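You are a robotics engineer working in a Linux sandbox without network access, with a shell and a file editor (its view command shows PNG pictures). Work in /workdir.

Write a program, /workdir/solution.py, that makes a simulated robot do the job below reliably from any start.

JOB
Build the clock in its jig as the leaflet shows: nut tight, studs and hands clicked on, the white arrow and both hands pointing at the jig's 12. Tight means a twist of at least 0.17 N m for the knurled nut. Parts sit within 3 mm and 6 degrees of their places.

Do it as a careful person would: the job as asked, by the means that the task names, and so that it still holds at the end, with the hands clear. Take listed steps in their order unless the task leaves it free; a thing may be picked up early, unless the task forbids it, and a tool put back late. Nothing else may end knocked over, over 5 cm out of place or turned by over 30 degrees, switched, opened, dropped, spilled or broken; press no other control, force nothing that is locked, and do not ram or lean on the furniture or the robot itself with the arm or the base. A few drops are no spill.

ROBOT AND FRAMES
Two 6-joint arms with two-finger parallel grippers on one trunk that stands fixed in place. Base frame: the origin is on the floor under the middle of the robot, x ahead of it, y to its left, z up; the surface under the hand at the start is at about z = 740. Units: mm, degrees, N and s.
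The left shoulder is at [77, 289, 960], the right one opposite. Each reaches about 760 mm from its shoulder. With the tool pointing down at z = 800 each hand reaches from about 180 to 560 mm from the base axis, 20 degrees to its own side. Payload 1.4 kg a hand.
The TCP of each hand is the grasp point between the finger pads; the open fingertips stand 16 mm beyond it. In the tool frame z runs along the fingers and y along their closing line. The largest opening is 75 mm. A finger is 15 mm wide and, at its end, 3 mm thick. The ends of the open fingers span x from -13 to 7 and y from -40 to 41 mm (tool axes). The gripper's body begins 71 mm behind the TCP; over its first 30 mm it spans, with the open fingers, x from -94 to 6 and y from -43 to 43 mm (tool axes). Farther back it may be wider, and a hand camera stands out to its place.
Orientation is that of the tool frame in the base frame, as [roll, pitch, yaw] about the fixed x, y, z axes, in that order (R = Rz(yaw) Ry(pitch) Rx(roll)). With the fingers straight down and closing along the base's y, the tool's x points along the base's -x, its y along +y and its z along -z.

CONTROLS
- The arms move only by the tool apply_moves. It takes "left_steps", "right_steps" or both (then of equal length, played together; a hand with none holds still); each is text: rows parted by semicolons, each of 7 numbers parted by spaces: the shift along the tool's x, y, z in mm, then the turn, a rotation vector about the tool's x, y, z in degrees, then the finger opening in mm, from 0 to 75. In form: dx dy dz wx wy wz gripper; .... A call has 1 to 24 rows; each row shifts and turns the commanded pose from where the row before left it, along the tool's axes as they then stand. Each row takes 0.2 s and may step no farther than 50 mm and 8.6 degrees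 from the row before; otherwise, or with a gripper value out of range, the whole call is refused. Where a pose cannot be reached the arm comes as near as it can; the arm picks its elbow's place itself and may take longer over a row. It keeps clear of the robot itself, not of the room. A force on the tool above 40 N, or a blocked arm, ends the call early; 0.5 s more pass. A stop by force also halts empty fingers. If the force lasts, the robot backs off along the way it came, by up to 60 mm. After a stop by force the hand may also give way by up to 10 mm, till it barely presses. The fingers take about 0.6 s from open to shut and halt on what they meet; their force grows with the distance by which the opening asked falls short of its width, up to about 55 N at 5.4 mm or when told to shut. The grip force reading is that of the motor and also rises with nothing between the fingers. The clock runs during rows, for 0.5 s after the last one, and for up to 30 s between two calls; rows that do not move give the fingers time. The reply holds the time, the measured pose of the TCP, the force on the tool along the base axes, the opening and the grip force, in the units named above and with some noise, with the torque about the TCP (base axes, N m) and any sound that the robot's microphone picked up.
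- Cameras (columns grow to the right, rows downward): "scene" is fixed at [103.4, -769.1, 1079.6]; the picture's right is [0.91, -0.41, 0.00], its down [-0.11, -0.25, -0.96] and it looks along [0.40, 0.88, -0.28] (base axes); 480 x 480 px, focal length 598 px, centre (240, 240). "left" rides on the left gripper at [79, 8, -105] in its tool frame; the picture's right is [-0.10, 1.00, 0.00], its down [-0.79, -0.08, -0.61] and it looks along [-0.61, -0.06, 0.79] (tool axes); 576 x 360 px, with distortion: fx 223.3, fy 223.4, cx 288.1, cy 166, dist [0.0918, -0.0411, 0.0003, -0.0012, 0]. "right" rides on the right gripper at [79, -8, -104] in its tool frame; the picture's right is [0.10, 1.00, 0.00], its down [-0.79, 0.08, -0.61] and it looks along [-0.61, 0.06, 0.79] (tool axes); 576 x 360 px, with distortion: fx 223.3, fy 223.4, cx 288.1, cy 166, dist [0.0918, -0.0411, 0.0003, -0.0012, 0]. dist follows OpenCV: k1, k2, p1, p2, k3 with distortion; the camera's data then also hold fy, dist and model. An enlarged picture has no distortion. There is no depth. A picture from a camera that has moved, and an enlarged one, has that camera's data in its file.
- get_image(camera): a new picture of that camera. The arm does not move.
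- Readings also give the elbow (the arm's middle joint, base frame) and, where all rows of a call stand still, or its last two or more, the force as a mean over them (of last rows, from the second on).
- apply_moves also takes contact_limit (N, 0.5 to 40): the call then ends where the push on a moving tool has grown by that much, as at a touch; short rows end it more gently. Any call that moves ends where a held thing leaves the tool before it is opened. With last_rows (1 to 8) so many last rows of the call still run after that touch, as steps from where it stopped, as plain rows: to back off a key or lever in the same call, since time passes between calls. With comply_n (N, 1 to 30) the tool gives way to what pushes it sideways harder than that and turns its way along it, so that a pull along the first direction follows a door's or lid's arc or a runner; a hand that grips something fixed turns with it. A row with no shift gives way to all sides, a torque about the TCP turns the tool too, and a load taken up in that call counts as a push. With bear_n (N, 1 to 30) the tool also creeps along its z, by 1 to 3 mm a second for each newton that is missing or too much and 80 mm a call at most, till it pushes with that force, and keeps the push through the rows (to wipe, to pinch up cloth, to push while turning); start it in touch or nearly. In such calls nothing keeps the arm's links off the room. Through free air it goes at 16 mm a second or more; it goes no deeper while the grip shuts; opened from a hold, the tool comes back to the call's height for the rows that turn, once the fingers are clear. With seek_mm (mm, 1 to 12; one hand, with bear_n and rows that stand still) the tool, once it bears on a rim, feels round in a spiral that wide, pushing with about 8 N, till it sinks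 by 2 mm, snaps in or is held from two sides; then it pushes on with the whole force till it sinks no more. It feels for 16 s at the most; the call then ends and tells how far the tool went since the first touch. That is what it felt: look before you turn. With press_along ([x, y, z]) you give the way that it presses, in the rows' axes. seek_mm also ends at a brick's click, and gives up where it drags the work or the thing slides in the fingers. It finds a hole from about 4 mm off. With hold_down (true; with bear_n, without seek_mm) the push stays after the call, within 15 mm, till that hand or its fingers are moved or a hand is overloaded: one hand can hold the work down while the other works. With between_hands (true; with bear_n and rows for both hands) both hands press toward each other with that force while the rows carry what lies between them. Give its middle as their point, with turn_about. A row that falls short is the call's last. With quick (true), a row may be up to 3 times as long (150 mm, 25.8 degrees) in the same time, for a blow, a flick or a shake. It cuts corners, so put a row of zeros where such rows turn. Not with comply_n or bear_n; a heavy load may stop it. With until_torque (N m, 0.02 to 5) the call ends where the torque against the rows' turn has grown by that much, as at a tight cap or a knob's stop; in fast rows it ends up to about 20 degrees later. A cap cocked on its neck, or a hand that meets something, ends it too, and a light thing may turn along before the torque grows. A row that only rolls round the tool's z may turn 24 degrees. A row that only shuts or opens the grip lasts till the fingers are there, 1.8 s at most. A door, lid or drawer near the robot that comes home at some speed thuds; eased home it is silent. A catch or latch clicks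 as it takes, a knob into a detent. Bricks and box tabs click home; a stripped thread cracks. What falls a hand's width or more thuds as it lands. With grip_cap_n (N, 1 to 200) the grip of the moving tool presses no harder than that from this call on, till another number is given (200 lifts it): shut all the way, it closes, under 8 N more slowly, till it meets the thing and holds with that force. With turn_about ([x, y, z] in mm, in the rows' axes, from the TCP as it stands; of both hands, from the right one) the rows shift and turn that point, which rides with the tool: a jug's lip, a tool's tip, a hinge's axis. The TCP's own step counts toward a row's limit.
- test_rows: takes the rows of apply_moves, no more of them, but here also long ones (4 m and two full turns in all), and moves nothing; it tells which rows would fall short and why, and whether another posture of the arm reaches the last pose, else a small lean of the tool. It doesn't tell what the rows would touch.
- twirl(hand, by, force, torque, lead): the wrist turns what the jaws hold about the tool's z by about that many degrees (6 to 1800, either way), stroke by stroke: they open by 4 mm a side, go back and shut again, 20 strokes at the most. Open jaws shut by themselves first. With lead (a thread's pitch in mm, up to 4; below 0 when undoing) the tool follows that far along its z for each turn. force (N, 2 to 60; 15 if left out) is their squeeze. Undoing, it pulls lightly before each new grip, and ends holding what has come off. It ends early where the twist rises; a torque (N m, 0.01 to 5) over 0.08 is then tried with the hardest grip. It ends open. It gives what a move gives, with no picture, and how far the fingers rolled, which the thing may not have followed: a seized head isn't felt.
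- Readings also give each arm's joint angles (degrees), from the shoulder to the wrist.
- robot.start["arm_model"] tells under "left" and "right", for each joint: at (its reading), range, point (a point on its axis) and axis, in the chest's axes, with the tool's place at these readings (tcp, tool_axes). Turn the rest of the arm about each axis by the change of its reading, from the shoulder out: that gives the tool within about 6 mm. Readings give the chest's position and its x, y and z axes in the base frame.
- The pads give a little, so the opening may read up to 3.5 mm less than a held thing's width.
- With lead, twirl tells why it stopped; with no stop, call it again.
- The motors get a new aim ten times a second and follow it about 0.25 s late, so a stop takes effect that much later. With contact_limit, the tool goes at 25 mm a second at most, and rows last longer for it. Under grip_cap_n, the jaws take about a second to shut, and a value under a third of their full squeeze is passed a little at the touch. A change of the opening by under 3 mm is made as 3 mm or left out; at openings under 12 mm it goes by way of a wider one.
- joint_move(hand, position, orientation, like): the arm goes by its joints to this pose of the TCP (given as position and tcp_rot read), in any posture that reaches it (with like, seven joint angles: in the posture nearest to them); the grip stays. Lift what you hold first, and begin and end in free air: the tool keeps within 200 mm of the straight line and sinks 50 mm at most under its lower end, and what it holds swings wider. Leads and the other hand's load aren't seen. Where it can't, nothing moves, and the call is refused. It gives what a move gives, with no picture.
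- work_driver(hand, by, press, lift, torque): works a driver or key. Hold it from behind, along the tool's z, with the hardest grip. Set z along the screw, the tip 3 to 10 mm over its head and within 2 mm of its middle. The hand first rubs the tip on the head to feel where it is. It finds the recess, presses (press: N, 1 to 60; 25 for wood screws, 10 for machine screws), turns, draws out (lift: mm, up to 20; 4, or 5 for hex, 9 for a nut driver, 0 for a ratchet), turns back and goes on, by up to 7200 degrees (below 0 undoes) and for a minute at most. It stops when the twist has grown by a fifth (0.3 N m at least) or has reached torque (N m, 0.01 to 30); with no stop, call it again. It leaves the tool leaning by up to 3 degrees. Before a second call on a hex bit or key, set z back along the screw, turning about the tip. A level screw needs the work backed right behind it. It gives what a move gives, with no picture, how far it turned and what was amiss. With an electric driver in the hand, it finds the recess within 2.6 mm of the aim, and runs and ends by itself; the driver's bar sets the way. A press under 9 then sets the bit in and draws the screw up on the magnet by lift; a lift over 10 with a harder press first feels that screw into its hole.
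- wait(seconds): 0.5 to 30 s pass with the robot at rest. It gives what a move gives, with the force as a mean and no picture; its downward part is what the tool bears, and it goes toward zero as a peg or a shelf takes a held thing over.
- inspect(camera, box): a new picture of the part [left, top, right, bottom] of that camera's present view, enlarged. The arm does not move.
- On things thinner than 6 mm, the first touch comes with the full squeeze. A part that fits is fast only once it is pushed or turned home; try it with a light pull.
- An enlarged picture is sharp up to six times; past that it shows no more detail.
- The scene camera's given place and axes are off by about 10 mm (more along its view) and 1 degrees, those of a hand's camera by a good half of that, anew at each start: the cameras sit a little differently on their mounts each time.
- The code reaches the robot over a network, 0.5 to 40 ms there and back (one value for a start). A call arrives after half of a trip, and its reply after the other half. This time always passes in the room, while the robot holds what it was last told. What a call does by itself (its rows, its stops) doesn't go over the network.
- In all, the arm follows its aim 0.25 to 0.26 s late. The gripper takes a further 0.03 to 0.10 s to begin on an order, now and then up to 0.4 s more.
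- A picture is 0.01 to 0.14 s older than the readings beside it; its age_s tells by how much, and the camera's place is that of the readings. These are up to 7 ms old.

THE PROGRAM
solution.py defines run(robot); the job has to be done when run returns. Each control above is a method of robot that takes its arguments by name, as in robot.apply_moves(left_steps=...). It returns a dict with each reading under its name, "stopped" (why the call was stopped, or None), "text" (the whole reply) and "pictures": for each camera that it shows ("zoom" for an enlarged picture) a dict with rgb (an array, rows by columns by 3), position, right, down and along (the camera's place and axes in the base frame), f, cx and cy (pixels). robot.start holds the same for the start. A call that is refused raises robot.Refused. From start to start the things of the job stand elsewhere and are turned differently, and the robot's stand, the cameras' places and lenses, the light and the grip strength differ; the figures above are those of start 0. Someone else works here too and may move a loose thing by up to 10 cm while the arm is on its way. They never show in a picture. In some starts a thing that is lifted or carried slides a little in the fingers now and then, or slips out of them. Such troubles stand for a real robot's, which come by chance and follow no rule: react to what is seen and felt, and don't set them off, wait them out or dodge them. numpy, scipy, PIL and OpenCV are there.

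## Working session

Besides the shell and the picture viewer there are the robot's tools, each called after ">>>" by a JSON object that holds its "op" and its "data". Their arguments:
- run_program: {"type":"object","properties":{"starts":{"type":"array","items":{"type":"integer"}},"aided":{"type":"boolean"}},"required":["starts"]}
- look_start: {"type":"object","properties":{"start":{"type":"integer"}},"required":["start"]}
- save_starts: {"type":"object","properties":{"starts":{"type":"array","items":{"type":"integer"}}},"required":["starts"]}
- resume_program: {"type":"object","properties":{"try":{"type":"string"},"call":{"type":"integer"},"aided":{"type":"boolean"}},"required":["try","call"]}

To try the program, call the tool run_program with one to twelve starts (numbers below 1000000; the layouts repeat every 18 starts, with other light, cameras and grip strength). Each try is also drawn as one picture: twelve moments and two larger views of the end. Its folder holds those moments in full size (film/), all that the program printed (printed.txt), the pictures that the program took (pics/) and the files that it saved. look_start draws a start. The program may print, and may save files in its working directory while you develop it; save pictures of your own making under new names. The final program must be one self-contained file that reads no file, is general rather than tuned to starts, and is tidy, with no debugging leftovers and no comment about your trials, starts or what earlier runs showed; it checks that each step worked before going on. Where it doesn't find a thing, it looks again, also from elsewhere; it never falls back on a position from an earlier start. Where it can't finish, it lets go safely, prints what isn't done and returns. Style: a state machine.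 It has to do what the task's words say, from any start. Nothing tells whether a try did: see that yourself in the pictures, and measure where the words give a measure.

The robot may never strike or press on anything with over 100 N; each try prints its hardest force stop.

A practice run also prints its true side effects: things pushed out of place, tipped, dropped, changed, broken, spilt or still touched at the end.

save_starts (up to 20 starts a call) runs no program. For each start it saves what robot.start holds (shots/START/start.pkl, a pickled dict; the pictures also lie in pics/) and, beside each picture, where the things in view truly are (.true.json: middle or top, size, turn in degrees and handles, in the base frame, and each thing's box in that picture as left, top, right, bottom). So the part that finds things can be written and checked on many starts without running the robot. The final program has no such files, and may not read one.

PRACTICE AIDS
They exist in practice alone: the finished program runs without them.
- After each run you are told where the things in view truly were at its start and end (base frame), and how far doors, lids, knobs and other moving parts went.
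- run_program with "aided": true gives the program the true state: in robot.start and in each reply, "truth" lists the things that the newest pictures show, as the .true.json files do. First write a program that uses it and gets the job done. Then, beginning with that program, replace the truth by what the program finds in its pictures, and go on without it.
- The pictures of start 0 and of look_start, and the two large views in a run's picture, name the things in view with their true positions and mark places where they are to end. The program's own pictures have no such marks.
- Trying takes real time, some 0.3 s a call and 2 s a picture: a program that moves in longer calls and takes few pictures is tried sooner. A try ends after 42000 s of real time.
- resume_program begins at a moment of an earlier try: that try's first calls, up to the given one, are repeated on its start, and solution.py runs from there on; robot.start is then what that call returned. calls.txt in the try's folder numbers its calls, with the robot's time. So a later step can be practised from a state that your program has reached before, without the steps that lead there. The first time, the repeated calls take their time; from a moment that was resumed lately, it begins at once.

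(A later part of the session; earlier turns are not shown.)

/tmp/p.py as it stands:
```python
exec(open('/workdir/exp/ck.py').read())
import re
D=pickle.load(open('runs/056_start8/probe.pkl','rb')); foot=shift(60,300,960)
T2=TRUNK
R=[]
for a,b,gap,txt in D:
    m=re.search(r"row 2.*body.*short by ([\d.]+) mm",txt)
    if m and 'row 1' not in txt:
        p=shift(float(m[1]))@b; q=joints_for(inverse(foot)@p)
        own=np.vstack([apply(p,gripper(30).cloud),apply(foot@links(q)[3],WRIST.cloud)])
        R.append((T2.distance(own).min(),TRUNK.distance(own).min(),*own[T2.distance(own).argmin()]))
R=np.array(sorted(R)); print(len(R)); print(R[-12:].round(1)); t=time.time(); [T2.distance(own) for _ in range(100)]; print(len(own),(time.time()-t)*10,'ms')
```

```bash
cd /workdir && cat src/grip.py
```

```text
# ---------------------------------------------------------------- taking and leaving a part

SIDES = (0, 60, -60)         # from where a part is looked for that does not show


class Lost(Trouble):
    """The part is no longer between the fingers."""


class Grip:
    """One arm's hold on one part, from picking it up to letting it go."""

    def __init__(self, cell, part, grasp):
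        self.cell, self.arm, self.part, self.kind = cell, grasp.arm, part, part.kind
        self.planned = self.taken = self.held = inverse(grasp.pose) @ grasp.rest.pose
        self.askew, self.snaps, self.place = abs(self.planned[1, 2]) > 0.1, cell.snaps(), None

    def snapped(self):
        return self.cell.snaps() > self.snaps

    def look(self, guess, radius, spread, slide, turns=(SAME,)):
        """Finds the part near the guess; spread and turns go by its z and by the fingers' closing line as y."""
        twist = rz(bearing((inverse(guess) @ self.arm.pose())[:, 1]) - 90)
        shape = squashed_gasket(self.arm.gap, twist) if self.kind is GASKETS else self.kind.shape
        view = self.cell.look(self.arm, shape, guess, radius + 6, self.part)
        guesses = [guess @ twist @ turn @ inverse(twist) for turn in turns]
        return locate(view, shape, guesses, radius, spread, 3, slide, guess @ twist)

    def holding(self, give=4):
        return -give - 4 * self.askew < self.arm.gap - self.kind.width < 2 + 6 * self.askew

    def watch(self, radius=6):
        """Sees how the part sits between the fingers."""
        arm, kind = self.arm, self.kind
        if not self.holding():
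            raise Lost(f'the {kind.name} is not between the fingers')
        guess = arm.pose() @ (self.taken if radius > 3 else self.held)
        spread = [2, 0.4, 2, 0.5, 3, 8 if kind.pointed else 0.1]
        yaws = (0, -5, 5, -10, 10, -15, 15) if kind.pointed else (0,)
        match = self.look(guess, radius, spread, arm.camera(), map(rz, yaws))
        if radius > 3 and match.score < 0.55 and not kind.pointed:
            swung = self.look(guess, radius, spread, arm.camera(), map(ry, range(-90, 91, 10)))
            match = swung if swung.score > match.score + 0.15 else match
        if match.score > 0.4 * kind.plain and match.seen > 0.15:
            self.held = inverse(arm.pose()) @ match.pose
        self.part.pose = arm.pose() @ self.held

    def follow(self, pose, radius):
        """Sees where the part lies now, and shifts the pose of the tool along with it."""
        match = self.look(self.part.pose, radius, [radius / 2, radius / 2, 1.3, 0.3, 0.3, 1], SAME)
        if match.seen < 0.3:
            return pose
        if match.score < 0.4 * self.kind.plain or match.weakest < 0.15:
            raise Trouble(f'the {self.kind.name} has moved')
        moved = shift(*at(match.pose) - at(self.part.pose))
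        self.part.pose = moved @ self.part.pose
        return moved @ pose

    def pick(self):
        arm, part, kind = self.arm, self.part, self.kind
        pose = part.pose @ inverse(self.planned)
        to_floor = abs(lowest(pose, TIP) - lowest(part.pose, kind.shape.corners)) < 1
        if to_floor and kind.low > 0 and apart(at(arm.arc_over(pose, 6)), at(pose)) > 4.5:
            pose, to_floor = raised(pose, 1), False
        arm.set_opening(kind.opening)
        self.cell.go(arm, over(pose))
        arm.reach(over(pose, 22), tries=1)
        pose = self.follow(pose, 8)
        for _ in range(3):
            arm.reach(arm.arc_over(pose, 6 * to_floor), 1.5, 3 if to_floor else 1.5, 6)
            before, pose = pose, self.follow(pose, 4)
            if np.linalg.norm(at(pose) - at(before)) < 2:
                break
        if to_floor:
            arm.lower(pose[2, 3] - 3)
        arm.shut(kind.squeeze)
        if not self.holding(2.4 if kind in STUDS else 4):
            raise Lost(f'the fingers missed the {kind.name}')
        self.held = self.taken = shift(*(at(inverse(arm.pose()) @ part.pose) - at(self.planned)) * [1, 0, 1]) @ self.planned
        arm.load = part
        arm.glide(over(pose), 7)
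        part.pose = arm.pose() @ self.held

    def placing(self, grasp, place):
        """The tool's pose that puts the part, as it is now held, to this place: upright if the arm allows."""
        swing = to_step(self.planned @ inverse(self.held))
        for share in (1, 0.75) if self.kind.pointed and grasp.rest.base else (1, 0.6, 0.3, 0):
            if grasp.rest.base and abs(swing[4]) > 25:
                break
            pose = grasp.pose @ from_step(share * swing)
            pose = shift(*apply(place, self.kind.foot) - apply(pose @ self.held, self.kind.foot)) @ pose
            sunk = lowest(place, self.kind.body) - min(lowest(pose @ self.held, self.kind.body), lowest(pose, TIP))
            pose = raised(pose, 0 if grasp.rest.base else sunk)
            if share == 0 or all(self.cell.free(self.arm, raised(pose, height), self.arm.gap, 0)
                                 for height in (2.5, self.kind.entry + 12)):
                return pose
        raise Trouble(f'the {self.kind.name} has turned too far between the fingers')

    def lay(self, grasp):
        """Sets the part down on a flat top."""
        self.cell.go(self.arm, over(grasp.pose))
        self.watch()
        pose = self.placing(grasp, grasp.rest.pose)
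        self.arm.reach(self.arm.arc_over(pose, 8), 2, 3, 2)
        self.arm.lower(pose[2, 3] - 2)

    def work_in(self, goal):
        """Wiggles the part down as far as it goes, unless it stands on the tip of the shaft; tells whether it is on."""
        arm, kind, before = self.arm, self.kind, np.inf
        height = arm.pose()[2, 3] - goal[2, 3]
        if kind.slides and height > kind.entry - 2.5:
            return False
        while height < before - 2.5:
            before = height
            arm.settle(raised(goal, max(height - 8, -3)), swings=6)
            if arm.pose()[2, 3] - goal[2, 3] > max(before - 2.5, kind.home - 1.5):
                arm.stir(raised(goal, before - 1), 3, 3)
            height = arm.pose()[2, 3] - goal[2, 3]
            if kind.slides and apart(at(arm.pose()), at(goal)) > 6:
                return False
            if height < kind.home:
                return True
        return kind.slides and height < kind.entry - 5

    def seen_against(self, base):
        """The held part's pose as seen against the place that it was aimed at."""
        self.watch(2)
        return inverse(self.cell.refit(self.arm, base) @ self.place) @ self.part.pose

    def feel_in(self, goal, base):
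        """Stirs a part that has landed near its hole or pin; tells whether it is then seen to be on."""
        arm, kind = self.arm, self.kind
        stirs, side = (1, 2.5) if kind in STUDS else (4, 1.2)
        for left in range(stirs, -1, -1):
            seen = self.seen_against(base)
            off = np.hypot(*apply(seen, kind.foot)[:2])
            if self.snapped() or off < min(4.5, 2 * (kind.home - seen[2, 3])):
                return self.snapped() or not kind.pointed or abs(yaw_of(seen)) < 2.5
            if off > (5 if kind in STUDS or seen[2, 3] < kind.entry - 6 else 2.3) or not left:
                return False
            arm.stir(raised(goal, max(arm.pose()[2, 3] - goal[2, 3], 3)), 2.7, side)

    def play(self, face):
        """How far the tip of the shaft is seen to lean off the middle of the face."""
        guess = face @ shift(z=PLATE_TOP - POST_TOP - 1)
        view = self.cell.look(self.arm, SPINDLE, guess, 0, self.cell.face.mounted[0])
        match = locate(view, SPINDLE, [guess], 2.5, [1, 1, 0.5, 0.1, 0.1, 0.1])
        return shift(*at(inverse(guess) @ match.pose)[:2]) if match.score > 0.5 and match.seen > 0.15 else SAME

    def land(self, grasp, goal, place):
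        """Takes aim from above the last goal and lowers the part onto its place; returns the new goal."""
        arm, kind, lead = self.arm, self.kind, 4 * self.kind.slides
        arm.reach(raised(goal, kind.entry + 11 + 3 * (kind in HANDS)), tries=1)
        self.watch()
        frame = self.cell.refit(arm, grasp.rest.base)
        self.place = self.play(frame) @ place if kind in HANDS else place
        goal = self.placing(grasp, frame @ self.place)
        arm.reach(arm.arc_over(raised(goal, kind.entry - lead), 7 + lead), 0.8, 3, 2)
        arm.lower(goal[2, 3] + kind.entry - (3 if kind is MOVEMENTS else 5 if kind in HANDS else 7))
        return goal

    def take_off(self, goal):
        pose = self.arm.pose()
        self.arm.glide(raised(pose, max(goal[2, 3] + self.kind.entry - pose[2, 3], 0) + 8), 5)

    def touch_off(self, grasp, goal, place):
        """Stands a stud on its peg beside the hole; returns the hole's place as the camera would judge it."""
        base = grasp.rest.base
        goal = self.land(grasp, goal, shift(*-7 * unit(at(place)[:2])) @ place)
        excess = np.clip(self.seen_against(base)[2, 3] + self.kind.foot[2], -6, 6)
        ray = unit(at(self.part.pose) - at(self.arm.camera())) @ base.pose[:3, :3]
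        doubt = ray * ray[2] + 0.2 * UP
        self.take_off(goal)
        return shift(*doubt * excess / doubt[2]) @ place

    def insert(self, grasp):
        """Brings the part into its hole or onto the shaft, by eye and then by feel."""
        kind, base = self.kind, grasp.rest.base
        goal, place = grasp.pose, inverse(base.pose) @ grasp.rest.pose
        self.cell.go(self.arm, raised(goal, kind.entry + 25))
        doubtful = kind in STUDS and (self.part.balked or goal[2, 0] > 0.4)     # the camera looks along the peg
        for attempt, nearer in enumerate((0, 1.5, -1.5, 0, 3, -3, 1.5, -1.5, 0)[:3 if doubtful else None]):
            if kind in STUDS and attempt == (0 if doubtful else 3):
                place = self.touch_off(grasp, goal, place)
            aside = nearer * kind.slides * unit((inverse(base.pose) @ goal)[:2, 0])
            goal = self.land(grasp, goal, shift(*aside) @ place)
            if self.feel_in(goal, base) if kind.snaps else self.work_in(goal):
                return goal
            self.take_off(goal)
        raise Trouble(f'the {kind.name} does not find its place on the {base.name}')

    def press(self, goal, most):
        """Pushes ever harder till the part is heard to snap, or slides away."""
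        for force in range(7, most + 1, 4):
            if not self.snapped() and (force == 7 or apart(at(self.arm.pose()), at(goal)) < 5.5):
                self.arm.settle(goal, (0, 0, -force), 3)
        self.arm.glide(goal)

    def release(self):
        arm = self.arm
        arm.relax()
        if arm.load:
            self.part.pose, arm.load = arm.pose() @ self.held, None
        arm.set_opening(self.kind.opening)

    def let_go(self):
        self.release()
        self.arm.glide(over(self.arm.pose()), 7)

    def put_down(self):
        """Lets go; a part that was lifted has then come down on what lies below it."""
        part, lifted = self.part, self.arm.load
        self.let_go()
        fall = lowest(part.pose, part.shape.corners) - self.cell.support([part.middle()])[0]
        if lifted and fall > 0:
            part.pose = raised(part.pose, -fall)

    def press_again(self, base, place):
        """Takes hold of a part that is at its place on the base, and presses it home."""
        arm, hold = self.arm, place @ inverse(self.planned)
        arm.set_opening(self.kind.opening)
        self.cell.go(arm, over(base.pose @ hold))
        arm.reach(raised(base.pose @ hold, 22), tries=1)
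        goal = self.cell.refit(arm, base) @ hold
        arm.reach(raised(goal, 2))
        arm.shut(self.kind.squeeze)
        if self.holding(2.4):
            self.press(goal, 31)
        self.let_go()

    def unhook(self, goal):
        """Lifts a ring that hangs on the shoulder of the thread and lets it slide down anew."""
        arm, shoulder = self.arm, raised(goal, self.kind.entry + THREAD_TOP - PIN_TOP)
        arm.reach(raised(shoulder, -5))
        arm.set_opening(0, grip_cap_n=self.kind.squeeze)
        found = self.holding()
        if found:
            arm.settle(raised(shoulder, 6))
        self.let_go()
        return found


class Fitter:
    """Brings loose parts to their seats, one grasp at a time, and looks at the outcome of each."""

    def __init__(self, cell):
        self.cell, self.finder, self.planner = cell, Finder(cell), Planner(cell)

    def loose(self, kind):
        return [part for part in self.finder.parts(kind) if not part.seated]

    def check_tray(self):
        cell, middle = self.cell, apply(self.cell.tray.pose, TRAY.middle)
        cell.face_toward(cell.nearer(middle), middle, 330)
        cell.refit(cell.nearer(middle), cell.tray, 15)

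    def look_for(self, kind, near, most=30):
        count = len(self.loose(kind))
        self.finder.search([kind], near, lambda: len(self.loose(kind)) > count, most)

    def misfit(self, arm, part, base, place, turns=()):
        """How the part lies against its place on the base, as a step; None if no side shows it there."""
        guess = self.cell.refit(arm, base) @ place
        view = self.cell.look(arm, part.shape, guess, 12, part)
        axes = shift(*at(guess)) @ rz(bearing(at(guess) - at(view.eye)))
        spread = [1.5, 1.5, 2, 1.5, 1.5, 4] if part.kind.pointed else [0.1, 0.7, 2, 0.1, 0.1, 4]
        match = best_of(fit(view, part.shape, raised(guess, height) @ rz(yaw), spread, belief=raised(axes, height))
                        for height in (0, 2, -2, 4) for yaw in ((0, -5, 5) if part.kind.pointed else (0,)))
        if match.score > 0.4 * part.kind.plain:
            return to_step(inverse(guess) @ match.pose)
        if not turns:
            return None
        self.cell.face_toward(arm, at(guess), 230, turns[0], 10)
        return self.misfit(arm, part, base, place, turns[1:])

    def agreed_misfit(self, arm, part, base, place):
        """The misfit on which two sides agree, as a stud that stands beside its hole looks right from one."""
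        steps = []
        for turn in reversed(SIDES):
            self.cell.face_toward(arm, at(base.pose @ place), 230, turn, 10)
            if (step := self.misfit(arm, part, base, place)) is not None:
                for other in steps:
                    if np.linalg.norm((step - other)[:3]) < 3.5:
                        return (step + other) / 2
                steps.append(step)
        return None

    def slide_home(self, grip, base, place, goal):
        """Frees a part that hangs on the shaft; tells whether it is seen to be home."""
        for _ in range(7):
            if grip.kind.is_home(self.misfit(grip.arm, grip.part, base, place)):
                return True
            if not (grip.kind.slides and grip.unhook(goal)):
                break
        return grip.kind.is_home(self.misfit(grip.arm, grip.part, base, place, SIDES))

    def snap_home(self, grip, base, place, grasp):
        """Presses a part again till it is heard to snap, a stud from other sides too; tells whether it is home."""
        part = grip.part
        for attempt in range(4):
            if grip.snapped():
                return True
            where = grasp.arm, part, base, place
            step = self.agreed_misfit(*where) if part.kind in STUDS else self.misfit(*where, SIDES)
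            if step is None or attempt == 3:
                break
            part.pose = base.pose @ place
            grasp = self.press_home(part, base, None if attempt and part.kind in STUDS else grasp) or grasp
        return part.kind.is_home(step)

    def press_home(self, part, base, grasp=None):
        """Presses once more on a part in its seat, with this grasp or else a new one, which it returns."""
        for grasp in [grasp] if grasp else self.planner.route(part, [Rest(part.pose, base)])[-1:]:
            self.planner.mishaps.append(grasp.pose)
            Grip(self.cell, part, grasp).press_again(base, inverse(base.pose) @ part.pose)
        return grasp

    def seat(self, grip, leave):
        """Puts the held part into its seat, lets go, and makes sure that it is home."""
        part, base = grip.part, leave.rest.base
        place = inverse(base.pose) @ leave.rest.pose
        try:
            goal = grip.insert(leave)
        except Trouble:
            if grip.holding() or not part.kind.slides or apart(at(grip.arm.pose()), at(leave.pose)) > 25:
                raise
            goal = leave.pose       # a ring that slips out here may have dropped onto the shaft
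        if part.kind.snaps:
            grip.press(goal, 23)
        grip.put_down()
        if self.snap_home(grip, base, place, leave) if part.kind.snaps else self.slide_home(grip, base, place, goal):
            part.pose, part.seated, part.score = base.pose @ place, True, 1.0
            base.mounted.append(part)
        part.balked = not part.seated

    def transfer(self, part, take, leave):
        """One grasp: takes the part from where it lies and leaves it at the next rest."""
        grip = Grip(self.cell, part, take)
        try:
            grip.pick()
            if leave.rest.base is None:
                grip.lay(leave)
            elif leave.rest.base is self.cell.tray:
                grip.insert(leave)
                take.arm.set_opening(0, grip_cap_n=3)   # from a hard squeeze the stud might spring out of the hole
            else:
                return self.seat(grip, leave)
        except Trouble as trouble:
            print(f'Trying again: {trouble}.')
            self.planner.mishaps += [take.pose, leave.pose] if take.arm.load else [take.pose]
            if take.arm.load and grip.holding():
                take.arm.glide(over(take.arm.pose()), 7)
                grip.lay(take)
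            if isinstance(trouble, Displaced):
                raise
        grip.put_down()

    def choose(self, kind, near):
        """The most promising loose part of this kind."""
        if not self.loose(kind):
            self.look_for(kind, near)
        if not self.loose(kind):
            raise Trouble(f'no loose {kind.name} is to be seen')
        return max(self.loose(kind), key=lambda part: part.score - lean_of(part.pose) / 300)

    def next_grasp(self, part, goals):
        """Plans the next grasp, and looks closely whether the part lies as the plan takes it to."""
        for _ in range(3):
            route, expected = self.planner.route(part, goals), part.pose
            if len(route) > 2:      # a stray part may lie where this one is to be laid down
                self.finder.search_missing(at(route[1].rest.pose), 1)
            if not self.finder.examine(route[0].arm if route else self.cell.nearer(part.middle()), part):
                return []
            if alike(part.kind, part.pose, expected):
                break
        return self.planner.route(part, goals)[:2]

    def install(self, kind, base, places):
        """Seats one part of this kind at one of the places on the base, and returns it."""
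        part = self.choose(kind, at(self.cell.tray.pose))
        for _ in range(14):
            grasps = self.next_grasp(part, [Rest(base.pose @ place, base) for place in places])
            if grasps:
                self.transfer(part, *grasps)
                if part.seated:
                    return part
            else:
                part.score -= 0.5
                if part not in self.cell.things:
                    self.check_tray()
                    self.look_for(kind, part.middle(), 3)
                part = self.choose(kind, part.middle())
        raise Trouble(f'no grasp brings the {kind.name} to its place')


def alike(kind, pose, other):
    """Whether two sightings of a part agree on how it lies."""
    return np.abs(pose - other)[:3, [0, 2] if kind.pointed else [2]].max() < 0.3
```

```bash
cd /workdir && cp solution.py old/solution_final_080.py && cat exp/p1.py && cat build.sh && ./build.sh exp/p1.py && wc -l solution.py
```

```text
# ---- dev driver: logs and checkpoints
def _wrap(owner,name,before=None,after=None):
    f=getattr(owner,name) if owner else globals()[name]
    def g(*a,**k):
        if before: before(*a,**k)
        r=f(*a,**k)
        if after: after(r,*a,**k)
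        return r
    if owner: setattr(owner,name,g)
    else: globals()[name]=g
def P(p): return '%s y%.0f l%.1f'%(at(p).round(1),yaw_of(p),lean_of(p))
def G(g):
    t=np.degrees(np.arcsin(np.clip(-g.pose[2,0],-1,1)))
    return '%s@%s h%.0f t%.0f %s'%(g.arm.side[0],at(g.rest.pose).round(),bearing(-g.pose[:,0]),t,g.rest.base.name if g.rest.base else '')
_print=print
def print(*a,**k):
    if k: _print(*a,**k)
    else: say('PRINT',*a)
def st(arm,tag,goal=None):
    say('  ',tag,arm.side[0],(apply(arm.pose(),TIP[0])-apply(goal,TIP[0])).round(1) if goal is not None else at(arm.pose()).round(1),'F',arm.force,'gap %.1f'%arm.gap)
_wrap(Planner,'route',after=lambda r,s,part,goals,*c: say('plan',*c,part.name,at(part.pose).round(1),'y%.0f l%.0f'%part.kind.stance(part.pose),' > '.join(G(g) for g in r)))
_wrap(Fitter,'transfer',before=lambda s,part,a,b: say('LEG',part.name,'l%.0f'%lean_of(part.pose),G(a),'>',G(b)))
_wrap(Arm,'reach',after=lambda r,s,pose,*a,**k: st(s,'reach',pose))
_wrap(Grip,'placing',after=lambda r,s,*a: setattr(Dev,'goal',r))
_wrap(Arm,'lower',after=lambda r,s,z: st(s,'LOWER %.1f'%(s.pose()[2,3]-z),Dev.goal if s.load else None))
_wrap(Grip,'work_in',after=lambda r,s,g: st(s.arm,'WORKED %s %.1f'%(s.kind.name,r),g))
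_wrap(Arm,'stir',after=lambda r,s,pose,*a,**k: st(s,'stir',pose))
_wrap(Arm,'set_opening',after=lambda r,s,*a,**k: st(s,'opening %.0f'%s.opening))
_wrap(Arm,'settle',after=lambda r,s,pose,force=(0,0,0),*a,**k: sys._getframe(2).f_code.co_name in('work_in','press','pick','lay','thread','nudge_face') and st(s,'settle %s %s'%(sys._getframe(2).f_code.co_name,np.round(force,1)),pose))
_wrap(Grip,'watch',after=lambda r,s,*a: say('   held vs plan',(at(s.held)-at(s.planned)).round(1),to_step(s.held@inverse(s.planned))[3:].round(1)))
def _rf(r,*a,**k):
    f=sys._getframe(2)
_wrap(Grip,'seen_against',after=lambda e,s,*a: say('   SEEN',np.r_[apply(e,s.kind.foot)[:2],e[2,3]].round(1),'y%.1f'%yaw_of(e) if s.kind.pointed else ''))
_wrap(Grip,'touch_off',after=lambda r,s,g,goal,place: say('   TOUCH',(at(r)-at(place)).round(1)))
_wrap(Grip,'feel_in',after=lambda r,s,*a: say('   FELT',s.kind.name,r))
_wrap(Grip,'play',after=lambda r,s,*a: say('   play',at(r).round(1)))
_wrap(NutDriver,'turn',after=lambda r,s,p,**k: say('   TURN',len(p),r,s.arm.torque[2]))
_wrap(Job,'face_in_jig',after=lambda r,s: say('   INJIG',r.round(1)))
_wrap(Fitter,'misfit',after=lambda r,s,arm,part,*a: say('MISFIT',part.name,r))
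_wrap(Fitter,'install',before=lambda s,kind,*a: save(Dev.job,'install '+kind.name))
_cred=Finder.credible
def _c(view,kind,m,seen):
    r=_cred(view,kind,m,seen)
    if r or seen<.5:
        say('   recognise',kind.name,bool(r),'%.2f/%.2f/%.2f'%(m.score,m.weakest,m.seen),P(m.pose)); overlay(view,[(kind.shape,m.pose)],'rec %s %.2f %s'%(kind.name,m.score,bool(r)),'rec')
        with open('views.pkl','ab') as f: pickle.dump(('recognise',_names()[id(kind.shape)],m.pose,m.score,[pack(view)]),f)
    return r
Finder.credible=staticmethod(_c)
SKIP=open('/workdir/exp/SKIP').read().split()
for _s in list(State)[:-1]:
    def _b(job,_s=_s):
        save(job,'STATE '+_s.name)
        if _s.name==STOP: raise KeyboardInterrupt
    if _s.name in SKIP: setattr(Job,_s.name.lower(),lambda job:None)
    _wrap(Job,_s.name.lower(),before=_b)
STOP=open('/workdir/exp/STOP').read().strip()
Job.TRIES=3
def run(robot):
    spy=Spy(robot)
    if RESUME:
        Dev.job=restore(RESUME)
        for a in Dev.job.cell.arms: a.offsets=getattr(a,'offsets',0.01*np.eye(6,7))
    else: Dev.job=Job(spy)
    try: Dev.job.run()
    except KeyboardInterrupt: say('stopped for development')
    except Exception: say(traceback.format_exc()); _print(traceback.format_exc()[-200:])
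    say('END real %.0f cpu %.0f'%(time.time()-Dev.t0,time.process_time()))
#!/bin/bash
# build.sh final | build.sh exp/file.py [checkpoint]
cd /workdir
for p in $(cat src/ORDER); do cat src/$p.py; done > solution.py
if [ "$1" != final ]; then cat src/dev.py >> solution.py; echo "RESUME='${2:+/workdir/$2}'" >> solution.py; cat exp/h.py $1 >> solution.py; fi
python3 -m py_compile solution.py && (python3 -m pyflakes solution.py 2>/dev/null; wc -l solution.py)
2530 solution.py
2530 solution.py
```

>>> {"op": "run_program", "data": {"starts": [103,110,111,114,115,116,117,118,119,120,121,122]}}

```text
start 103: the program ran to its end; ended at 2341 s after 1448 calls; force stops 0; side effects: none; picture: runs/081_start103/film.png
truly, at the start (base frame, mm): clock jig middle [419.0, 174.0, 764.0], turned 176.0 degrees; clock movement middle [411.0, -9.0, 773.0], turned -158.0 degrees; rubber gasket middle [303.0, -260.0, 759.0], turned -90.0 degrees; poured clock face middle [359.0, 504.0, 782.0], turned -75.0 degrees; brass washer middle [238.0, -260.0, 758.0], turned -90.0 degrees; knurled nut middle [426.0, -143.0, 754.0], turned 20.0 degrees; quarter stud middle [173.0, -74.0, 748.0], turned 154.0 degrees; hour stud middle [265.0, -116.0, 759.0], turned -90.0 degrees; hour stud middle [360.0, -162.0, 755.0], turned -13.0 degrees; quarter stud middle [167.0, -232.0, 748.0], turned 111.0 degrees; hour stud middle [315.0, -2.0, 746.0], turned -114.0 degrees; hour stud middle [221.0, -116.0, 759.0], turned -90.0 degrees; quarter stud middle [265.0, -160.0, 759.0], turned -90.0 degrees; hour stud middle [309.0, -204.0, 759.0], turned -90.0 degrees; hour stud middle [235.0, 65.0, 746.0], turned 4.0 degrees; quarter stud middle [333.0, -112.0, 757.0], turned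 80.0 degrees
truly, at the end (base frame, mm): clock jig middle [419.0, 174.0, 764.0], turned 176.0 degrees; clock movement middle [419.0, 177.0, 790.0], turned 176.0 degrees; rubber gasket middle [419.0, 184.0, 780.0], turned -33.0 degrees; poured clock face middle [420.0, 185.0, 785.0], turned 176.0 degrees; brass washer middle [419.0, 185.0, 789.0], turned -48.0 degrees; knurled nut middle [419.0, 185.0, 795.0], turned 39.0 degrees; quarter stud middle [336.0, 190.0, 790.0], turned 140.0 degrees; hour stud middle [345.0, 148.0, 790.0], turned -54.0 degrees; hour stud middle [467.0, 255.0, 790.0], turned 57.0 degrees; quarter stud middle [414.0, 101.0, 790.0], turned -83.0 degrees; hour stud middle [490.0, 138.0, 790.0], turned 121.0 degrees; hour stud middle [457.0, 109.0, 790.0], turned -33.0 degrees; quarter stud middle [426.0, 269.0, 790.0], turned -33.0 degrees; hour stud middle [373.0, 115.0, 790.0], turned -48.0 degrees; hour stud middle [383.0, 260.0, 790.0], turned 71.0 degrees; quarter stud middle [504.0, 179.0, 790.0], turned 88.0 degrees

start 110: the program ran to its end; ended at 2872 s after 1648 calls; force stops 1, the hardest at 40 N; side effects: none; picture: runs/081_start110/film.png
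truly, at the start (base frame, mm): clock jig middle [618.0, 190.0, 764.0], turned -90.0 degrees; clock movement middle [643.0, -68.0, 777.0], turned 95.0 degrees; rubber gasket middle [501.0, -222.0, 759.0], turned -89.0 degrees; poured clock face middle [565.0, 448.0, 782.0], turned -63.0 degrees; brass washer middle [436.0, -224.0, 758.0], turned -89.0 degrees; knurled nut middle [618.0, -127.0, 754.0], turned -92.0 degrees; quarter stud middle [384.0, 54.0, 748.0], turned 173.0 degrees; hour stud middle [460.0, -79.0, 759.0], turned -89.0 degrees; hour stud middle [541.0, -120.0, 755.0], turned -26.0 degrees; quarter stud middle [376.0, -180.0, 748.0], turned 94.0 degrees; hour stud middle [577.0, 53.0, 746.0], turned 90.0 degrees; hour stud middle [378.0, -85.0, 746.0], turned 168.0 degrees; quarter stud middle [461.0, -123.0, 759.0], turned -89.0 degrees; hour stud middle [506.0, -166.0, 759.0], turned -89.0 degrees; hour stud middle [532.0, 40.0, 746.0], turned 98.0 degrees; quarter stud middle [504.0, -78.0, 759.0], turned -89.0 degrees
truly, at the end (base frame, mm): clock jig middle [618.0, 190.0, 764.0], turned -90.0 degrees; clock movement middle [615.0, 190.0, 790.0], turned -90.0 degrees; rubber gasket middle [608.0, 190.0, 780.0], turned -44.0 degrees; poured clock face middle [606.0, 191.0, 785.0], turned -90.0 degrees; brass washer middle [607.0, 191.0, 789.0], turned -50.0 degrees; knurled nut middle [607.0, 190.0, 795.0], turned -65.0 degrees; quarter stud middle [522.0, 191.0, 790.0], turned -43.0 degrees; hour stud middle [564.0, 118.0, 790.0], turned -67.0 degrees; hour stud middle [649.0, 263.0, 790.0], turned -122.0 degrees; quarter stud middle [690.0, 190.0, 790.0], turned 87.0 degrees; hour stud middle [679.0, 148.0, 790.0], turned -141.0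 degrees; hour stud middle [565.0, 264.0, 790.0], turned 86.0 degrees; quarter stud middle [607.0, 275.0, 790.0], turned -42.0 degrees; hour stud middle [534.0, 149.0, 790.0], turned -50.0 degrees; hour stud middle [679.0, 232.0, 790.0], turned 118.0 degrees; quarter stud middle [606.0, 107.0, 790.0], turned -69.0 degrees

start 111: the program ran to its end; ended at 4447 s after 3014 calls; force stops 0; side effects: none; picture: runs/081_start111/film.png
truly, at the start (base frame, mm): clock jig middle [502.0, 118.0, 764.0], turned 83.0 degrees; clock movement middle [532.0, -77.0, 775.0], turned -104.0 degrees; rubber gasket middle [403.0, -310.0, 759.0], turned -90.0 degrees; poured clock face middle [452.0, 440.0, 782.0], turned -78.0 degrees; brass washer middle [338.0, -310.0, 758.0], turned -90.0 degrees; knurled nut middle [558.0, -238.0, 754.0], turned 44.0 degrees; quarter stud middle [267.0, -135.0, 748.0], turned 123.0 degrees; hour stud middle [365.0, -166.0, 759.0], turned -90.0 degrees; hour stud middle [462.0, -220.0, 755.0], turned 136.0 degrees; quarter stud middle [263.0, -262.0, 748.0], turned 178.0 degrees; hour stud middle [399.0, -19.0, 746.0], turned -95.0 degrees; hour stud middle [321.0, -166.0, 759.0], turned -90.0 degrees; quarter stud middle [365.0, -210.0, 759.0], turned -90.0 degrees; hour stud middle [438.0, -264.0, 755.0], turned 23.0 degrees; hour stud middle [330.0, 42.0, 746.0], turned -173.0 degrees; quarter stud middle [435.0, -161.0, 757.0], turned -175.0 degrees
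truly, at the end (base frame, mm): clock jig middle [502.0, 118.0, 764.0], turned 82.0 degrees; clock movement middle [504.0, 119.0, 790.0], turned 82.0 degrees; rubber gasket middle [511.0, 118.0, 780.0], turned -27.0 degrees; poured clock face middle [511.0, 118.0, 785.0], turned 82.0 degrees; brass washer middle [511.0, 118.0, 789.0], turned -68.0 degrees; knurled nut middle [511.0, 118.0, 795.0], turned 70.0 degrees; quarter stud middle [594.0, 106.0, 790.0], turned 173.0 degrees; hour stud middle [459.0, 52.0, 790.0], turned -68.0 degrees; hour stud middle [463.0, -218.0, 755.0], turned 52.0 degrees; quarter stud middle [523.0, 201.0, 790.0], turned -123.0 degrees; hour stud middle [577.0, 66.0, 790.0], turned 116.0 degrees; hour stud middle [563.0, 184.0, 790.0], turned -38.0 degrees; quarter stud middle [499.0, 35.0, 790.0], turned -68.0 degrees; hour stud middle [589.0, 149.0, 790.0], turned 169.0 degrees; hour stud middle [445.0, 170.0, 790.0], turned 32.0 degrees; quarter stud middle [428.0, 130.0, 790.0], turned -141.0 degrees

start 114: the program ran to its end; ended at 2234 s after 1371 calls; force stops 0; side effects: none; picture: runs/081_start114/film.png
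truly, at the start (base frame, mm): clock jig middle [544.0, 144.0, 764.0], turned -92.0 degrees; clock movement middle [594.0, -334.0, 768.0], turned 103.0 degrees; rubber gasket middle [415.0, -212.0, 759.0], turned -89.0 degrees; poured clock face middle [437.0, 550.0, 782.0], turned -55.0 degrees; brass washer middle [350.0, -213.0, 758.0], turned -89.0 degrees; knurled nut middle [515.0, -126.0, 754.0], turned 57.0 degrees; quarter stud middle [294.0, 81.0, 748.0], turned 30.0 degrees; hour stud middle [375.0, -69.0, 759.0], turned -89.0 degrees; hour stud middle [420.0, -112.0, 759.0], turned -89.0 degrees; quarter stud middle [333.0, -157.0, 759.0], turned -89.0 degrees; hour stud middle [468.0, -35.0, 755.0], turned 56.0 degrees; hour stud middle [276.0, -53.0, 746.0], turned 41.0 degrees; quarter stud middle [376.0, -113.0, 759.0], turned -89.0 degrees; hour stud middle [421.0, -156.0, 759.0], turned -89.0 degrees; hour stud middle [375.0, -25.0, 759.0], turned -89.0 degrees; quarter stud middle [419.0, -68.0, 759.0], turned -89.0 degrees
truly, at the end (base frame, mm): clock jig middle [544.0, 144.0, 764.0], turned -92.0 degrees; clock movement middle [541.0, 144.0, 790.0], turned -92.0 degrees; rubber gasket middle [534.0, 144.0, 780.0], turned -38.0 degrees; poured clock face middle [533.0, 145.0, 785.0], turned -90.0 degrees; brass washer middle [533.0, 145.0, 789.0], turned -10.0 degrees; knurled nut middle [533.0, 145.0, 795.0], turned 65.0 degrees; quarter stud middle [532.0, 229.0, 790.0], turned 60.0 degrees; hour stud middle [491.0, 218.0, 790.0], turned -44.0 degrees; hour stud middle [492.0, 72.0, 790.0], turned -70.0 degrees; quarter stud middle [534.0, 61.0, 790.0], turned -56.0 degrees; hour stud middle [606.0, 188.0, 790.0], turned -84.0 degrees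; quarter stud middle [449.0, 144.0, 790.0], turned -60.0 degrees; hour stud middle [461.0, 103.0, 790.0], turned -67.0 degrees; hour stud middle [460.0, 187.0, 790.0], turned -59.0 degrees; quarter stud middle [617.0, 146.0, 790.0], turned -61.0 degrees; hour stud middle [576.0, 73.0, 790.0], turned -73.0 degrees

start 115: the program ran to its end; ended at 2817 s after 1668 calls; force stops 0; side effects: none; picture: runs/081_start115/film.png
truly, at the start (base frame, mm): clock jig middle [568.0, 190.0, 764.0], turned -90.0 degrees; clock movement middle [621.0, -38.0, 777.0], turned 65.0 degrees; rubber gasket middle [453.0, -210.0, 759.0], turned -90.0 degrees; poured clock face middle [545.0, 525.0, 782.0], turned -59.0 degrees; brass washer middle [388.0, -210.0, 758.0], turned -90.0 degrees; knurled nut middle [603.0, -110.0, 754.0], turned -90.0 degrees; quarter stud middle [350.0, 29.0, 748.0], turned -1.0 degrees; hour stud middle [415.0, -66.0, 759.0], turned -90.0 degrees; hour stud middle [459.0, -110.0, 759.0], turned -90.0 degrees; quarter stud middle [371.0, -154.0, 759.0], turned -90.0 degrees; hour stud middle [482.0, 61.0, 746.0], turned -86.0 degrees; hour stud middle [324.0, -65.0, 746.0], turned -111.0 degrees; quarter stud middle [415.0, -110.0, 759.0], turned -90.0 degrees; hour stud middle [459.0, -154.0, 759.0], turned -90.0 degrees; hour stud middle [365.0, 69.0, 746.0], turned 138.0 degrees; quarter stud middle [459.0, -66.0, 759.0], turned -90.0 degrees
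truly, at the end (base frame, mm): clock jig middle [568.0, 190.0, 764.0], turned -90.0 degrees; clock movement middle [567.0, 191.0, 790.0], turned -90.0 degrees; rubber gasket middle [559.0, 191.0, 780.0], turned 4.0 degrees; poured clock face middle [559.0, 191.0, 785.0], turned -91.0 degrees; brass washer middle [559.0, 191.0, 789.0], turned -132.0 degrees; knurled nut middle [559.0, 191.0, 795.0], turned -117.0 degrees; quarter stud middle [643.0, 188.0, 790.0], turned -58.0 degrees; hour stud middle [519.0, 264.0, 790.0], turned -49.0 degrees; hour stud middle [633.0, 231.0, 790.0], turned -52.0 degrees; quarter stud middle [557.0, 107.0, 790.0], turned -61.0 degrees; hour stud middle [485.0, 150.0, 790.0], turned 137.0 degrees; hour stud middle [488.0, 234.0, 790.0], turned 137.0 degrees; quarter stud middle [561.0, 275.0, 790.0], turned -44.0 degrees; hour stud middle [631.0, 147.0, 790.0], turned -60.0 degrees; hour stud middle [515.0, 119.0, 790.0], turned -89.0 degrees; quarter stud middle [475.0, 193.0, 790.0], turned -61.0 degrees

start 116: the program ran to its end; ended at 2764 s after 2220 calls; force stops 0; side effects: none; picture: runs/081_start116/film.png
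truly, at the start (base frame, mm): clock jig middle [432.0, 262.0, 764.0], turned -8.0 degrees; clock movement middle [488.0, 43.0, 777.0], turned -161.0 degrees; rubber gasket middle [360.0, -147.0, 759.0], turned -91.0 degrees; poured clock face middle [429.0, 560.0, 782.0], turned -71.0 degrees; brass washer middle [295.0, -145.0, 758.0], turned -91.0 degrees; knurled nut middle [512.0, -50.0, 754.0], turned -91.0 degrees; quarter stud middle [255.0, 89.0, 748.0], turned -144.0 degrees; hour stud middle [325.0, -2.0, 759.0], turned -91.0 degrees; hour stud middle [368.0, -47.0, 759.0], turned -91.0 degrees; quarter stud middle [222.0, -91.0, 748.0], turned 146.0 degrees; hour stud middle [429.0, 94.0, 748.0], turned 95.0 degrees; hour stud middle [209.0, 41.0, 746.0], turned 78.0 degrees; quarter stud middle [324.0, -46.0, 759.0], turned -91.0 degrees; hour stud middle [383.0, -119.0, 755.0], turned -178.0 degrees; hour stud middle [325.0, 42.0, 759.0], turned -91.0 degrees; quarter stud middle [412.0, -31.0, 757.0], turned -42.0 degrees
truly, at the end (base frame, mm): clock jig middle [432.0, 262.0, 764.0], turned -8.0 degrees; clock movement middle [432.0, 260.0, 790.0], turned -8.0 degrees; rubber gasket middle [430.0, 252.0, 780.0], turned -58.0 degrees; poured clock face middle [431.0, 252.0, 785.0], turned -9.0 degrees; brass washer middle [431.0, 252.0, 789.0], turned -37.0 degrees; knurled nut middle [430.0, 252.0, 795.0], turned -26.0 degrees; quarter stud middle [419.0, 169.0, 790.0], turned -93.0 degrees; hour stud middle [462.0, 173.0, 790.0], turned -65.0 degrees; hour stud middle [379.0, 186.0, 790.0], turned -65.0 degrees; quarter stud middle [444.0, 335.0, 790.0], turned -133.0 degrees; hour stud middle [509.0, 282.0, 790.0], turned -101.0 degrees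; hour stud middle [353.0, 221.0, 790.0], turned -57.0 degrees; quarter stud middle [514.0, 239.0, 790.0], turned -52.0 degrees; hour stud middle [497.0, 199.0, 790.0], turned 27.0 degrees; hour stud middle [366.0, 304.0, 790.0], turned -49.0 degrees; quarter stud middle [348.0, 264.0, 790.0], turned -92.0 degrees

start 117: the program ran to its end; ended at 2558 s after 1589 calls; force stops 0; side effects: none; picture: runs/081_start117/film.png
truly, at the start (base frame, mm): clock jig middle [525.0, 245.0, 764.0], turned -54.0 degrees; clock movement middle [662.0, -6.0, 774.0], turned 99.0 degrees; rubber gasket middle [453.0, -160.0, 759.0], turned -90.0 degrees; poured clock face middle [514.0, 573.0, 782.0], turned -66.0 degrees; brass washer middle [388.0, -160.0, 758.0], turned -90.0 degrees; knurled nut middle [573.0, -56.0, 754.0], turned -42.0 degrees; quarter stud middle [322.0, 50.0, 748.0], turned 104.0 degrees; hour stud middle [415.0, -16.0, 759.0], turned -90.0 degrees; hour stud middle [504.0, -66.0, 755.0], turned 178.0 degrees; quarter stud middle [311.0, -87.0, 748.0], turned -147.0 degrees; hour stud middle [509.0, 76.0, 746.0], turned -61.0 degrees; hour stud middle [334.0, -1.0, 746.0], turned -148.0 degrees; quarter stud middle [415.0, -60.0, 759.0], turned -90.0 degrees; hour stud middle [459.0, -104.0, 759.0], turned -90.0 degrees; hour stud middle [430.0, 73.0, 746.0], turned -58.0 degrees; quarter stud middle [508.0, -24.0, 757.0], turned -134.0 degrees
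truly, at the end (base frame, mm): clock jig middle [525.0, 245.0, 764.0], turned -54.0 degrees; clock movement middle [523.0, 244.0, 790.0], turned -53.0 degrees; rubber gasket middle [516.0, 240.0, 780.0], turned -36.0 degrees; poured clock face middle [516.0, 240.0, 785.0], turned -51.0 degrees; brass washer middle [516.0, 239.0, 789.0], turned -38.0 degrees; knurled nut middle [516.0, 239.0, 795.0], turned -28.0 degrees; quarter stud middle [463.0, 305.0, 790.0], turned 151.0 degrees; hour stud middle [486.0, 161.0, 790.0], turned -60.0 degrees; hour stud middle [433.0, 226.0, 790.0], turned 119.0 degrees; quarter stud middle [581.0, 293.0, 790.0], turned 160.0 degrees; hour stud middle [503.0, 323.0, 790.0], turned 16.0 degrees; hour stud middle [546.0, 319.0, 790.0], turned 142.0 degrees; quarter stud middle [451.0, 187.0, 790.0], turned -80.0 degrees; hour stud middle [437.0, 270.0, 790.0], turned -51.0 degrees; hour stud middle [595.0, 210.0, 790.0], turned 120.0 degrees; quarter stud middle [569.0, 175.0, 790.0], turned -115.0 degrees

start 118: the program ran to its end; ended at 2871 s after 1787 calls; force stops 0; side effects: none; picture: runs/081_start118/film.png
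truly, at the start (base frame, mm): clock jig middle [573.0, 199.0, 764.0], turned 8.0 degrees; clock movement middle [656.0, -7.0, 775.0], turned 23.0 degrees; rubber gasket middle [453.0, -210.0, 759.0], turned -90.0 degrees; poured clock face middle [514.0, 531.0, 782.0], turned -61.0 degrees; brass washer middle [388.0, -210.0, 758.0], turned -90.0 degrees; knurled nut middle [603.0, -110.0, 754.0], turned -90.0 degrees; quarter stud middle [355.0, 72.0, 748.0], turned 134.0 degrees; hour stud middle [415.0, -66.0, 759.0], turned -90.0 degrees; hour stud middle [495.0, -121.0, 755.0], turned -103.0 degrees; quarter stud middle [371.0, -154.0, 759.0], turned -90.0 degrees; hour stud middle [412.0, 67.0, 746.0], turned -7.0 degrees; hour stud middle [318.0, -64.0, 746.0], turned -126.0 degrees; quarter stud middle [415.0, -110.0, 759.0], turned -90.0 degrees; hour stud middle [459.0, -154.0, 759.0], turned -90.0 degrees; hour stud middle [419.0, 7.0, 755.0], turned 90.0 degrees; quarter stud middle [486.0, -78.0, 757.0], turned -110.0 degrees
truly, at the end (base frame, mm): clock jig middle [572.0, 199.0, 764.0], turned 8.0 degrees; clock movement middle [572.0, 198.0, 790.0], turned 8.0 degrees; rubber gasket middle [573.0, 190.0, 780.0], turned -44.0 degrees; poured clock face middle [574.0, 189.0, 785.0], turned 8.0 degrees; brass washer middle [573.0, 190.0, 789.0], turned -28.0 degrees; knurled nut middle [573.0, 190.0, 795.0], turned -75.0 degrees; quarter stud middle [586.0, 106.0, 790.0], turned 152.0 degrees; hour stud middle [521.0, 255.0, 790.0], turned -51.0 degrees; hour stud middle [652.0, 159.0, 790.0], turned 111.0 degrees; quarter stud middle [561.0, 272.0, 790.0], turned -42.0 degrees; hour stud middle [626.0, 124.0, 790.0], turned 155.0 degrees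; hour stud middle [508.0, 137.0, 790.0], turned 133.0 degrees; quarter stud middle [657.0, 202.0, 790.0], turned -54.0 degrees; hour stud middle [604.0, 268.0, 790.0], turned -48.0 degrees; hour stud middle [639.0, 242.0, 790.0], turned -89.0 degrees; quarter stud middle [490.0, 177.0, 790.0], turned -80.0 degrees

start 119: the program ran to its end; ended at 2354 s after 1477 calls; force stops 0; side effects: none; picture: runs/081_start119/film.png
truly, at the start (base frame, mm): clock jig middle [418.0, 140.0, 764.0], turned -90.0 degrees; clock movement middle [440.0, -55.0, 777.0], turned -9.0 degrees; rubber gasket middle [313.0, -276.0, 759.0], turned -89.0 degrees; poured clock face middle [369.0, 503.0, 782.0], turned -93.0 degrees; brass washer middle [248.0, -278.0, 758.0], turned -89.0 degrees; knurled nut middle [415.0, -147.0, 754.0], turned -13.0 degrees; quarter stud middle [200.0, -62.0, 757.0], turned -65.0 degrees; hour stud middle [272.0, -133.0, 759.0], turned -89.0 degrees; hour stud middle [317.0, -176.0, 759.0], turned -89.0 degrees; quarter stud middle [193.0, -254.0, 748.0], turned 29.0 degrees; hour stud middle [290.0, -27.0, 746.0], turned 146.0 degrees; hour stud middle [192.0, 46.0, 746.0], turned 169.0 degrees; quarter stud middle [273.0, -177.0, 759.0], turned -89.0 degrees; hour stud middle [318.0, -220.0, 759.0], turned -89.0 degrees; hour stud middle [274.0, 19.0, 746.0], turned -139.0 degrees; quarter stud middle [316.0, -132.0, 759.0], turned -89.0 degrees
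truly, at the end (base frame, mm): clock jig middle [418.0, 140.0, 764.0], turned -90.0 degrees; clock movement middle [415.0, 139.0, 790.0], turned -90.0 degrees; rubber gasket middle [407.0, 140.0, 780.0], turned -35.0 degrees; poured clock face middle [408.0, 139.0, 785.0], turned -89.0 degrees; brass washer middle [408.0, 139.0, 789.0], turned -163.0 degrees; knurled nut middle [407.0, 139.0, 795.0], turned -1.0 degrees; quarter stud middle [324.0, 137.0, 790.0], turned -83.0 degrees; hour stud middle [448.0, 213.0, 790.0], turned -36.0 degrees; hour stud middle [336.0, 95.0, 790.0], turned -63.0 degrees; quarter stud middle [410.0, 55.0, 790.0], turned -159.0 degrees; hour stud middle [334.0, 179.0, 790.0], turned -180.0 degrees; hour stud middle [481.0, 99.0, 790.0], turned 175.0 degrees; quarter stud middle [492.0, 141.0, 790.0], turned -37.0 degrees; hour stud middle [452.0, 67.0, 790.0], turned -83.0 degrees; hour stud middle [479.0, 183.0, 790.0], turned 58.0 degrees; quarter stud middle [406.0, 223.0, 790.0], turned -36.0 degrees

start 120: the program ran to its end; ended at 3188 s after 1858 calls; force stops 0; side effects: none; picture: runs/081_start120/film.png
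truly, at the start (base frame, mm): clock jig middle [522.0, 189.0, 764.0], turned -19.0 degrees; clock movement middle [623.0, -180.0, 772.0], turned 102.0 degrees; rubber gasket middle [403.0, -210.0, 759.0], turned -90.0 degrees; poured clock face middle [426.0, 534.0, 782.0], turned -63.0 degrees; brass washer middle [338.0, -210.0, 758.0], turned -90.0 degrees; knurled nut middle [504.0, -86.0, 754.0], turned 149.0 degrees; quarter stud middle [281.0, -12.0, 748.0], turned -104.0 degrees; hour stud middle [365.0, -66.0, 759.0], turned -90.0 degrees; hour stud middle [438.0, -115.0, 755.0], turned -65.0 degrees; quarter stud middle [262.0, -188.0, 748.0], turned -66.0 degrees; hour stud middle [407.0, 31.0, 746.0], turned 129.0 degrees; hour stud middle [321.0, -66.0, 759.0], turned -90.0 degrees; quarter stud middle [365.0, -110.0, 759.0], turned -90.0 degrees; hour stud middle [409.0, -154.0, 759.0], turned -90.0 degrees; hour stud middle [379.0, 8.0, 755.0], turned 14.0 degrees; quarter stud middle [409.0, -66.0, 759.0], turned -90.0 degrees
truly, at the end (base frame, mm): clock jig middle [522.0, 189.0, 764.0], turned -19.0 degrees; clock movement middle [521.0, 188.0, 790.0], turned -19.0 degrees; rubber gasket middle [518.0, 180.0, 780.0], turned -18.0 degrees; poured clock face middle [519.0, 180.0, 785.0], turned -17.0 degrees; brass washer middle [519.0, 180.0, 789.0], turned -24.0 degrees; knurled nut middle [519.0, 180.0, 795.0], turned 139.0 degrees; quarter stud middle [438.0, 205.0, 790.0], turned -72.0 degrees; hour stud middle [500.0, 262.0, 790.0], turned -47.0 degrees; hour stud middle [576.0, 119.0, 790.0], turned 89.0 degrees; quarter stud middle [599.0, 156.0, 790.0], turned -76.0 degrees; hour stud middle [537.0, 98.0, 790.0], turned 44.0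 degrees; hour stud middle [437.0, 162.0, 790.0], turned -58.0 degrees; quarter stud middle [494.0, 100.0, 790.0], turned -65.0 degrees; hour stud middle [461.0, 242.0, 790.0], turned -48.0 degrees; hour stud middle [601.0, 199.0, 790.0], turned 136.0 degrees; quarter stud middle [543.0, 261.0, 790.0], turned -88.0 degrees

start 121: the program ran to its end; ended at 2605 s after 1607 calls; force stops 1, the hardest at 40 N; side effects: none; picture: runs/081_start121/film.png
truly, at the start (base frame, mm): clock jig middle [419.0, 174.0, 764.0], turned 176.0 degrees; clock movement middle [411.0, -9.0, 773.0], turned -158.0 degrees; rubber gasket middle [303.0, -260.0, 759.0], turned -90.0 degrees; poured clock face middle [359.0, 504.0, 782.0], turned -75.0 degrees; brass washer middle [238.0, -260.0, 758.0], turned -90.0 degrees; knurled nut middle [426.0, -143.0, 754.0], turned 20.0 degrees; quarter stud middle [173.0, -74.0, 748.0], turned 154.0 degrees; hour stud middle [265.0, -116.0, 759.0], turned -90.0 degrees; hour stud middle [360.0, -162.0, 755.0], turned -13.0 degrees; quarter stud middle [167.0, -232.0, 748.0], turned 111.0 degrees; hour stud middle [315.0, -2.0, 746.0], turned -114.0 degrees; hour stud middle [221.0, -116.0, 759.0], turned -90.0 degrees; quarter stud middle [265.0, -160.0, 759.0], turned -90.0 degrees; hour stud middle [309.0, -204.0, 759.0], turned -90.0 degrees; hour stud middle [235.0, 65.0, 746.0], turned 4.0 degrees; quarter stud middle [333.0, -112.0, 757.0], turned 80.0 degrees
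truly, at the end (base frame, mm): clock jig middle [419.0, 174.0, 764.0], turned 176.0 degrees; clock movement middle [419.0, 176.0, 790.0], turned 176.0 degrees; rubber gasket middle [420.0, 184.0, 780.0], turned -36.0 degrees; poured clock face middle [420.0, 184.0, 785.0], turned 176.0 degrees; brass washer middle [420.0, 184.0, 789.0], turned -170.0 degrees; knurled nut middle [420.0, 184.0, 795.0], turned 40.0 degrees; quarter stud middle [337.0, 190.0, 790.0], turned 140.0 degrees; hour stud middle [458.0, 109.0, 790.0], turned -53.0 degrees; hour stud middle [467.0, 254.0, 790.0], turned 56.0 degrees; quarter stud middle [415.0, 101.0, 790.0], turned -102.0 degrees; hour stud middle [490.0, 138.0, 790.0], turned 125.0 degrees; hour stud middle [345.0, 147.0, 790.0], turned -33.0 degrees; quarter stud middle [504.0, 179.0, 790.0], turned -84.0 degrees; hour stud middle [374.0, 115.0, 790.0], turned -52.0 degrees; hour stud middle [383.0, 260.0, 790.0], turned 68.0 degrees; quarter stud middle [426.0, 268.0, 790.0], turned 133.0 degrees

start 122: the program ran to its end; ended at 2340 s after 1426 calls; force stops 0; side effects: none; picture: runs/081_start122/film.png
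truly, at the start (base frame, mm): clock jig middle [517.0, 330.0, 764.0], turned 179.0 degrees; clock movement middle [645.0, 42.0, 777.0], turned -175.0 degrees; rubber gasket middle [450.0, -117.0, 759.0], turned -92.0 degrees; poured clock face middle [507.0, 616.0, 782.0], turned -70.0 degrees; brass washer middle [385.0, -114.0, 758.0], turned -92.0 degrees; knurled nut middle [582.0, -7.0, 754.0], turned -107.0 degrees; quarter stud middle [356.0, 127.0, 748.0], turned 5.0 degrees; hour stud middle [418.0, 29.0, 759.0], turned -92.0 degrees; hour stud middle [490.0, -34.0, 755.0], turned -39.0 degrees; quarter stud middle [311.0, -65.0, 748.0], turned 23.0 degrees; hour stud middle [486.0, 143.0, 746.0], turned -137.0 degrees; hour stud middle [313.0, 166.0, 746.0], turned -155.0 degrees; quarter stud middle [416.0, -15.0, 759.0], turned -92.0 degrees; hour stud middle [458.0, -61.0, 759.0], turned -92.0 degrees; hour stud middle [378.0, 221.0, 746.0], turned 72.0 degrees; quarter stud middle [492.0, 21.0, 757.0], turned 53.0 degrees
truly, at the end (base frame, mm): clock jig middle [517.0, 330.0, 764.0], turned 179.0 degrees; rubber gasket middle [516.0, 340.0, 780.0], turned -64.0 degrees; poured clock face middle [516.0, 341.0, 785.0], turned -180.0 degrees; brass washer middle [517.0, 340.0, 789.0], turned -49.0 degrees; knurled nut middle [516.0, 341.0, 795.0], turned -93.0 degrees; quarter stud middle [517.0, 257.0, 790.0], turned 25.0 degrees; hour stud middle [474.0, 414.0, 790.0], turned -48.0 degrees; hour stud middle [589.0, 300.0, 790.0], turned 157.0 degrees; quarter stud middle [600.0, 342.0, 790.0], turned -2.0 degrees; hour stud middle [589.0, 384.0, 790.0], turned -176.0 degrees; hour stud middle [559.0, 269.0, 790.0], turned -57.0 degrees;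 quarter stud middle [432.0, 341.0, 790.0], turned -50.0 degrees; hour stud middle [475.0, 268.0, 790.0], turned -63.0 degrees; hour stud middle [444.0, 299.0, 790.0], turned -96.0 degrees; quarter stud middle [516.0, 425.0, 790.0], turned 102.0 degrees; hour stud middle [558.0, 414.0, 790.0], turned -30.0 degrees
```

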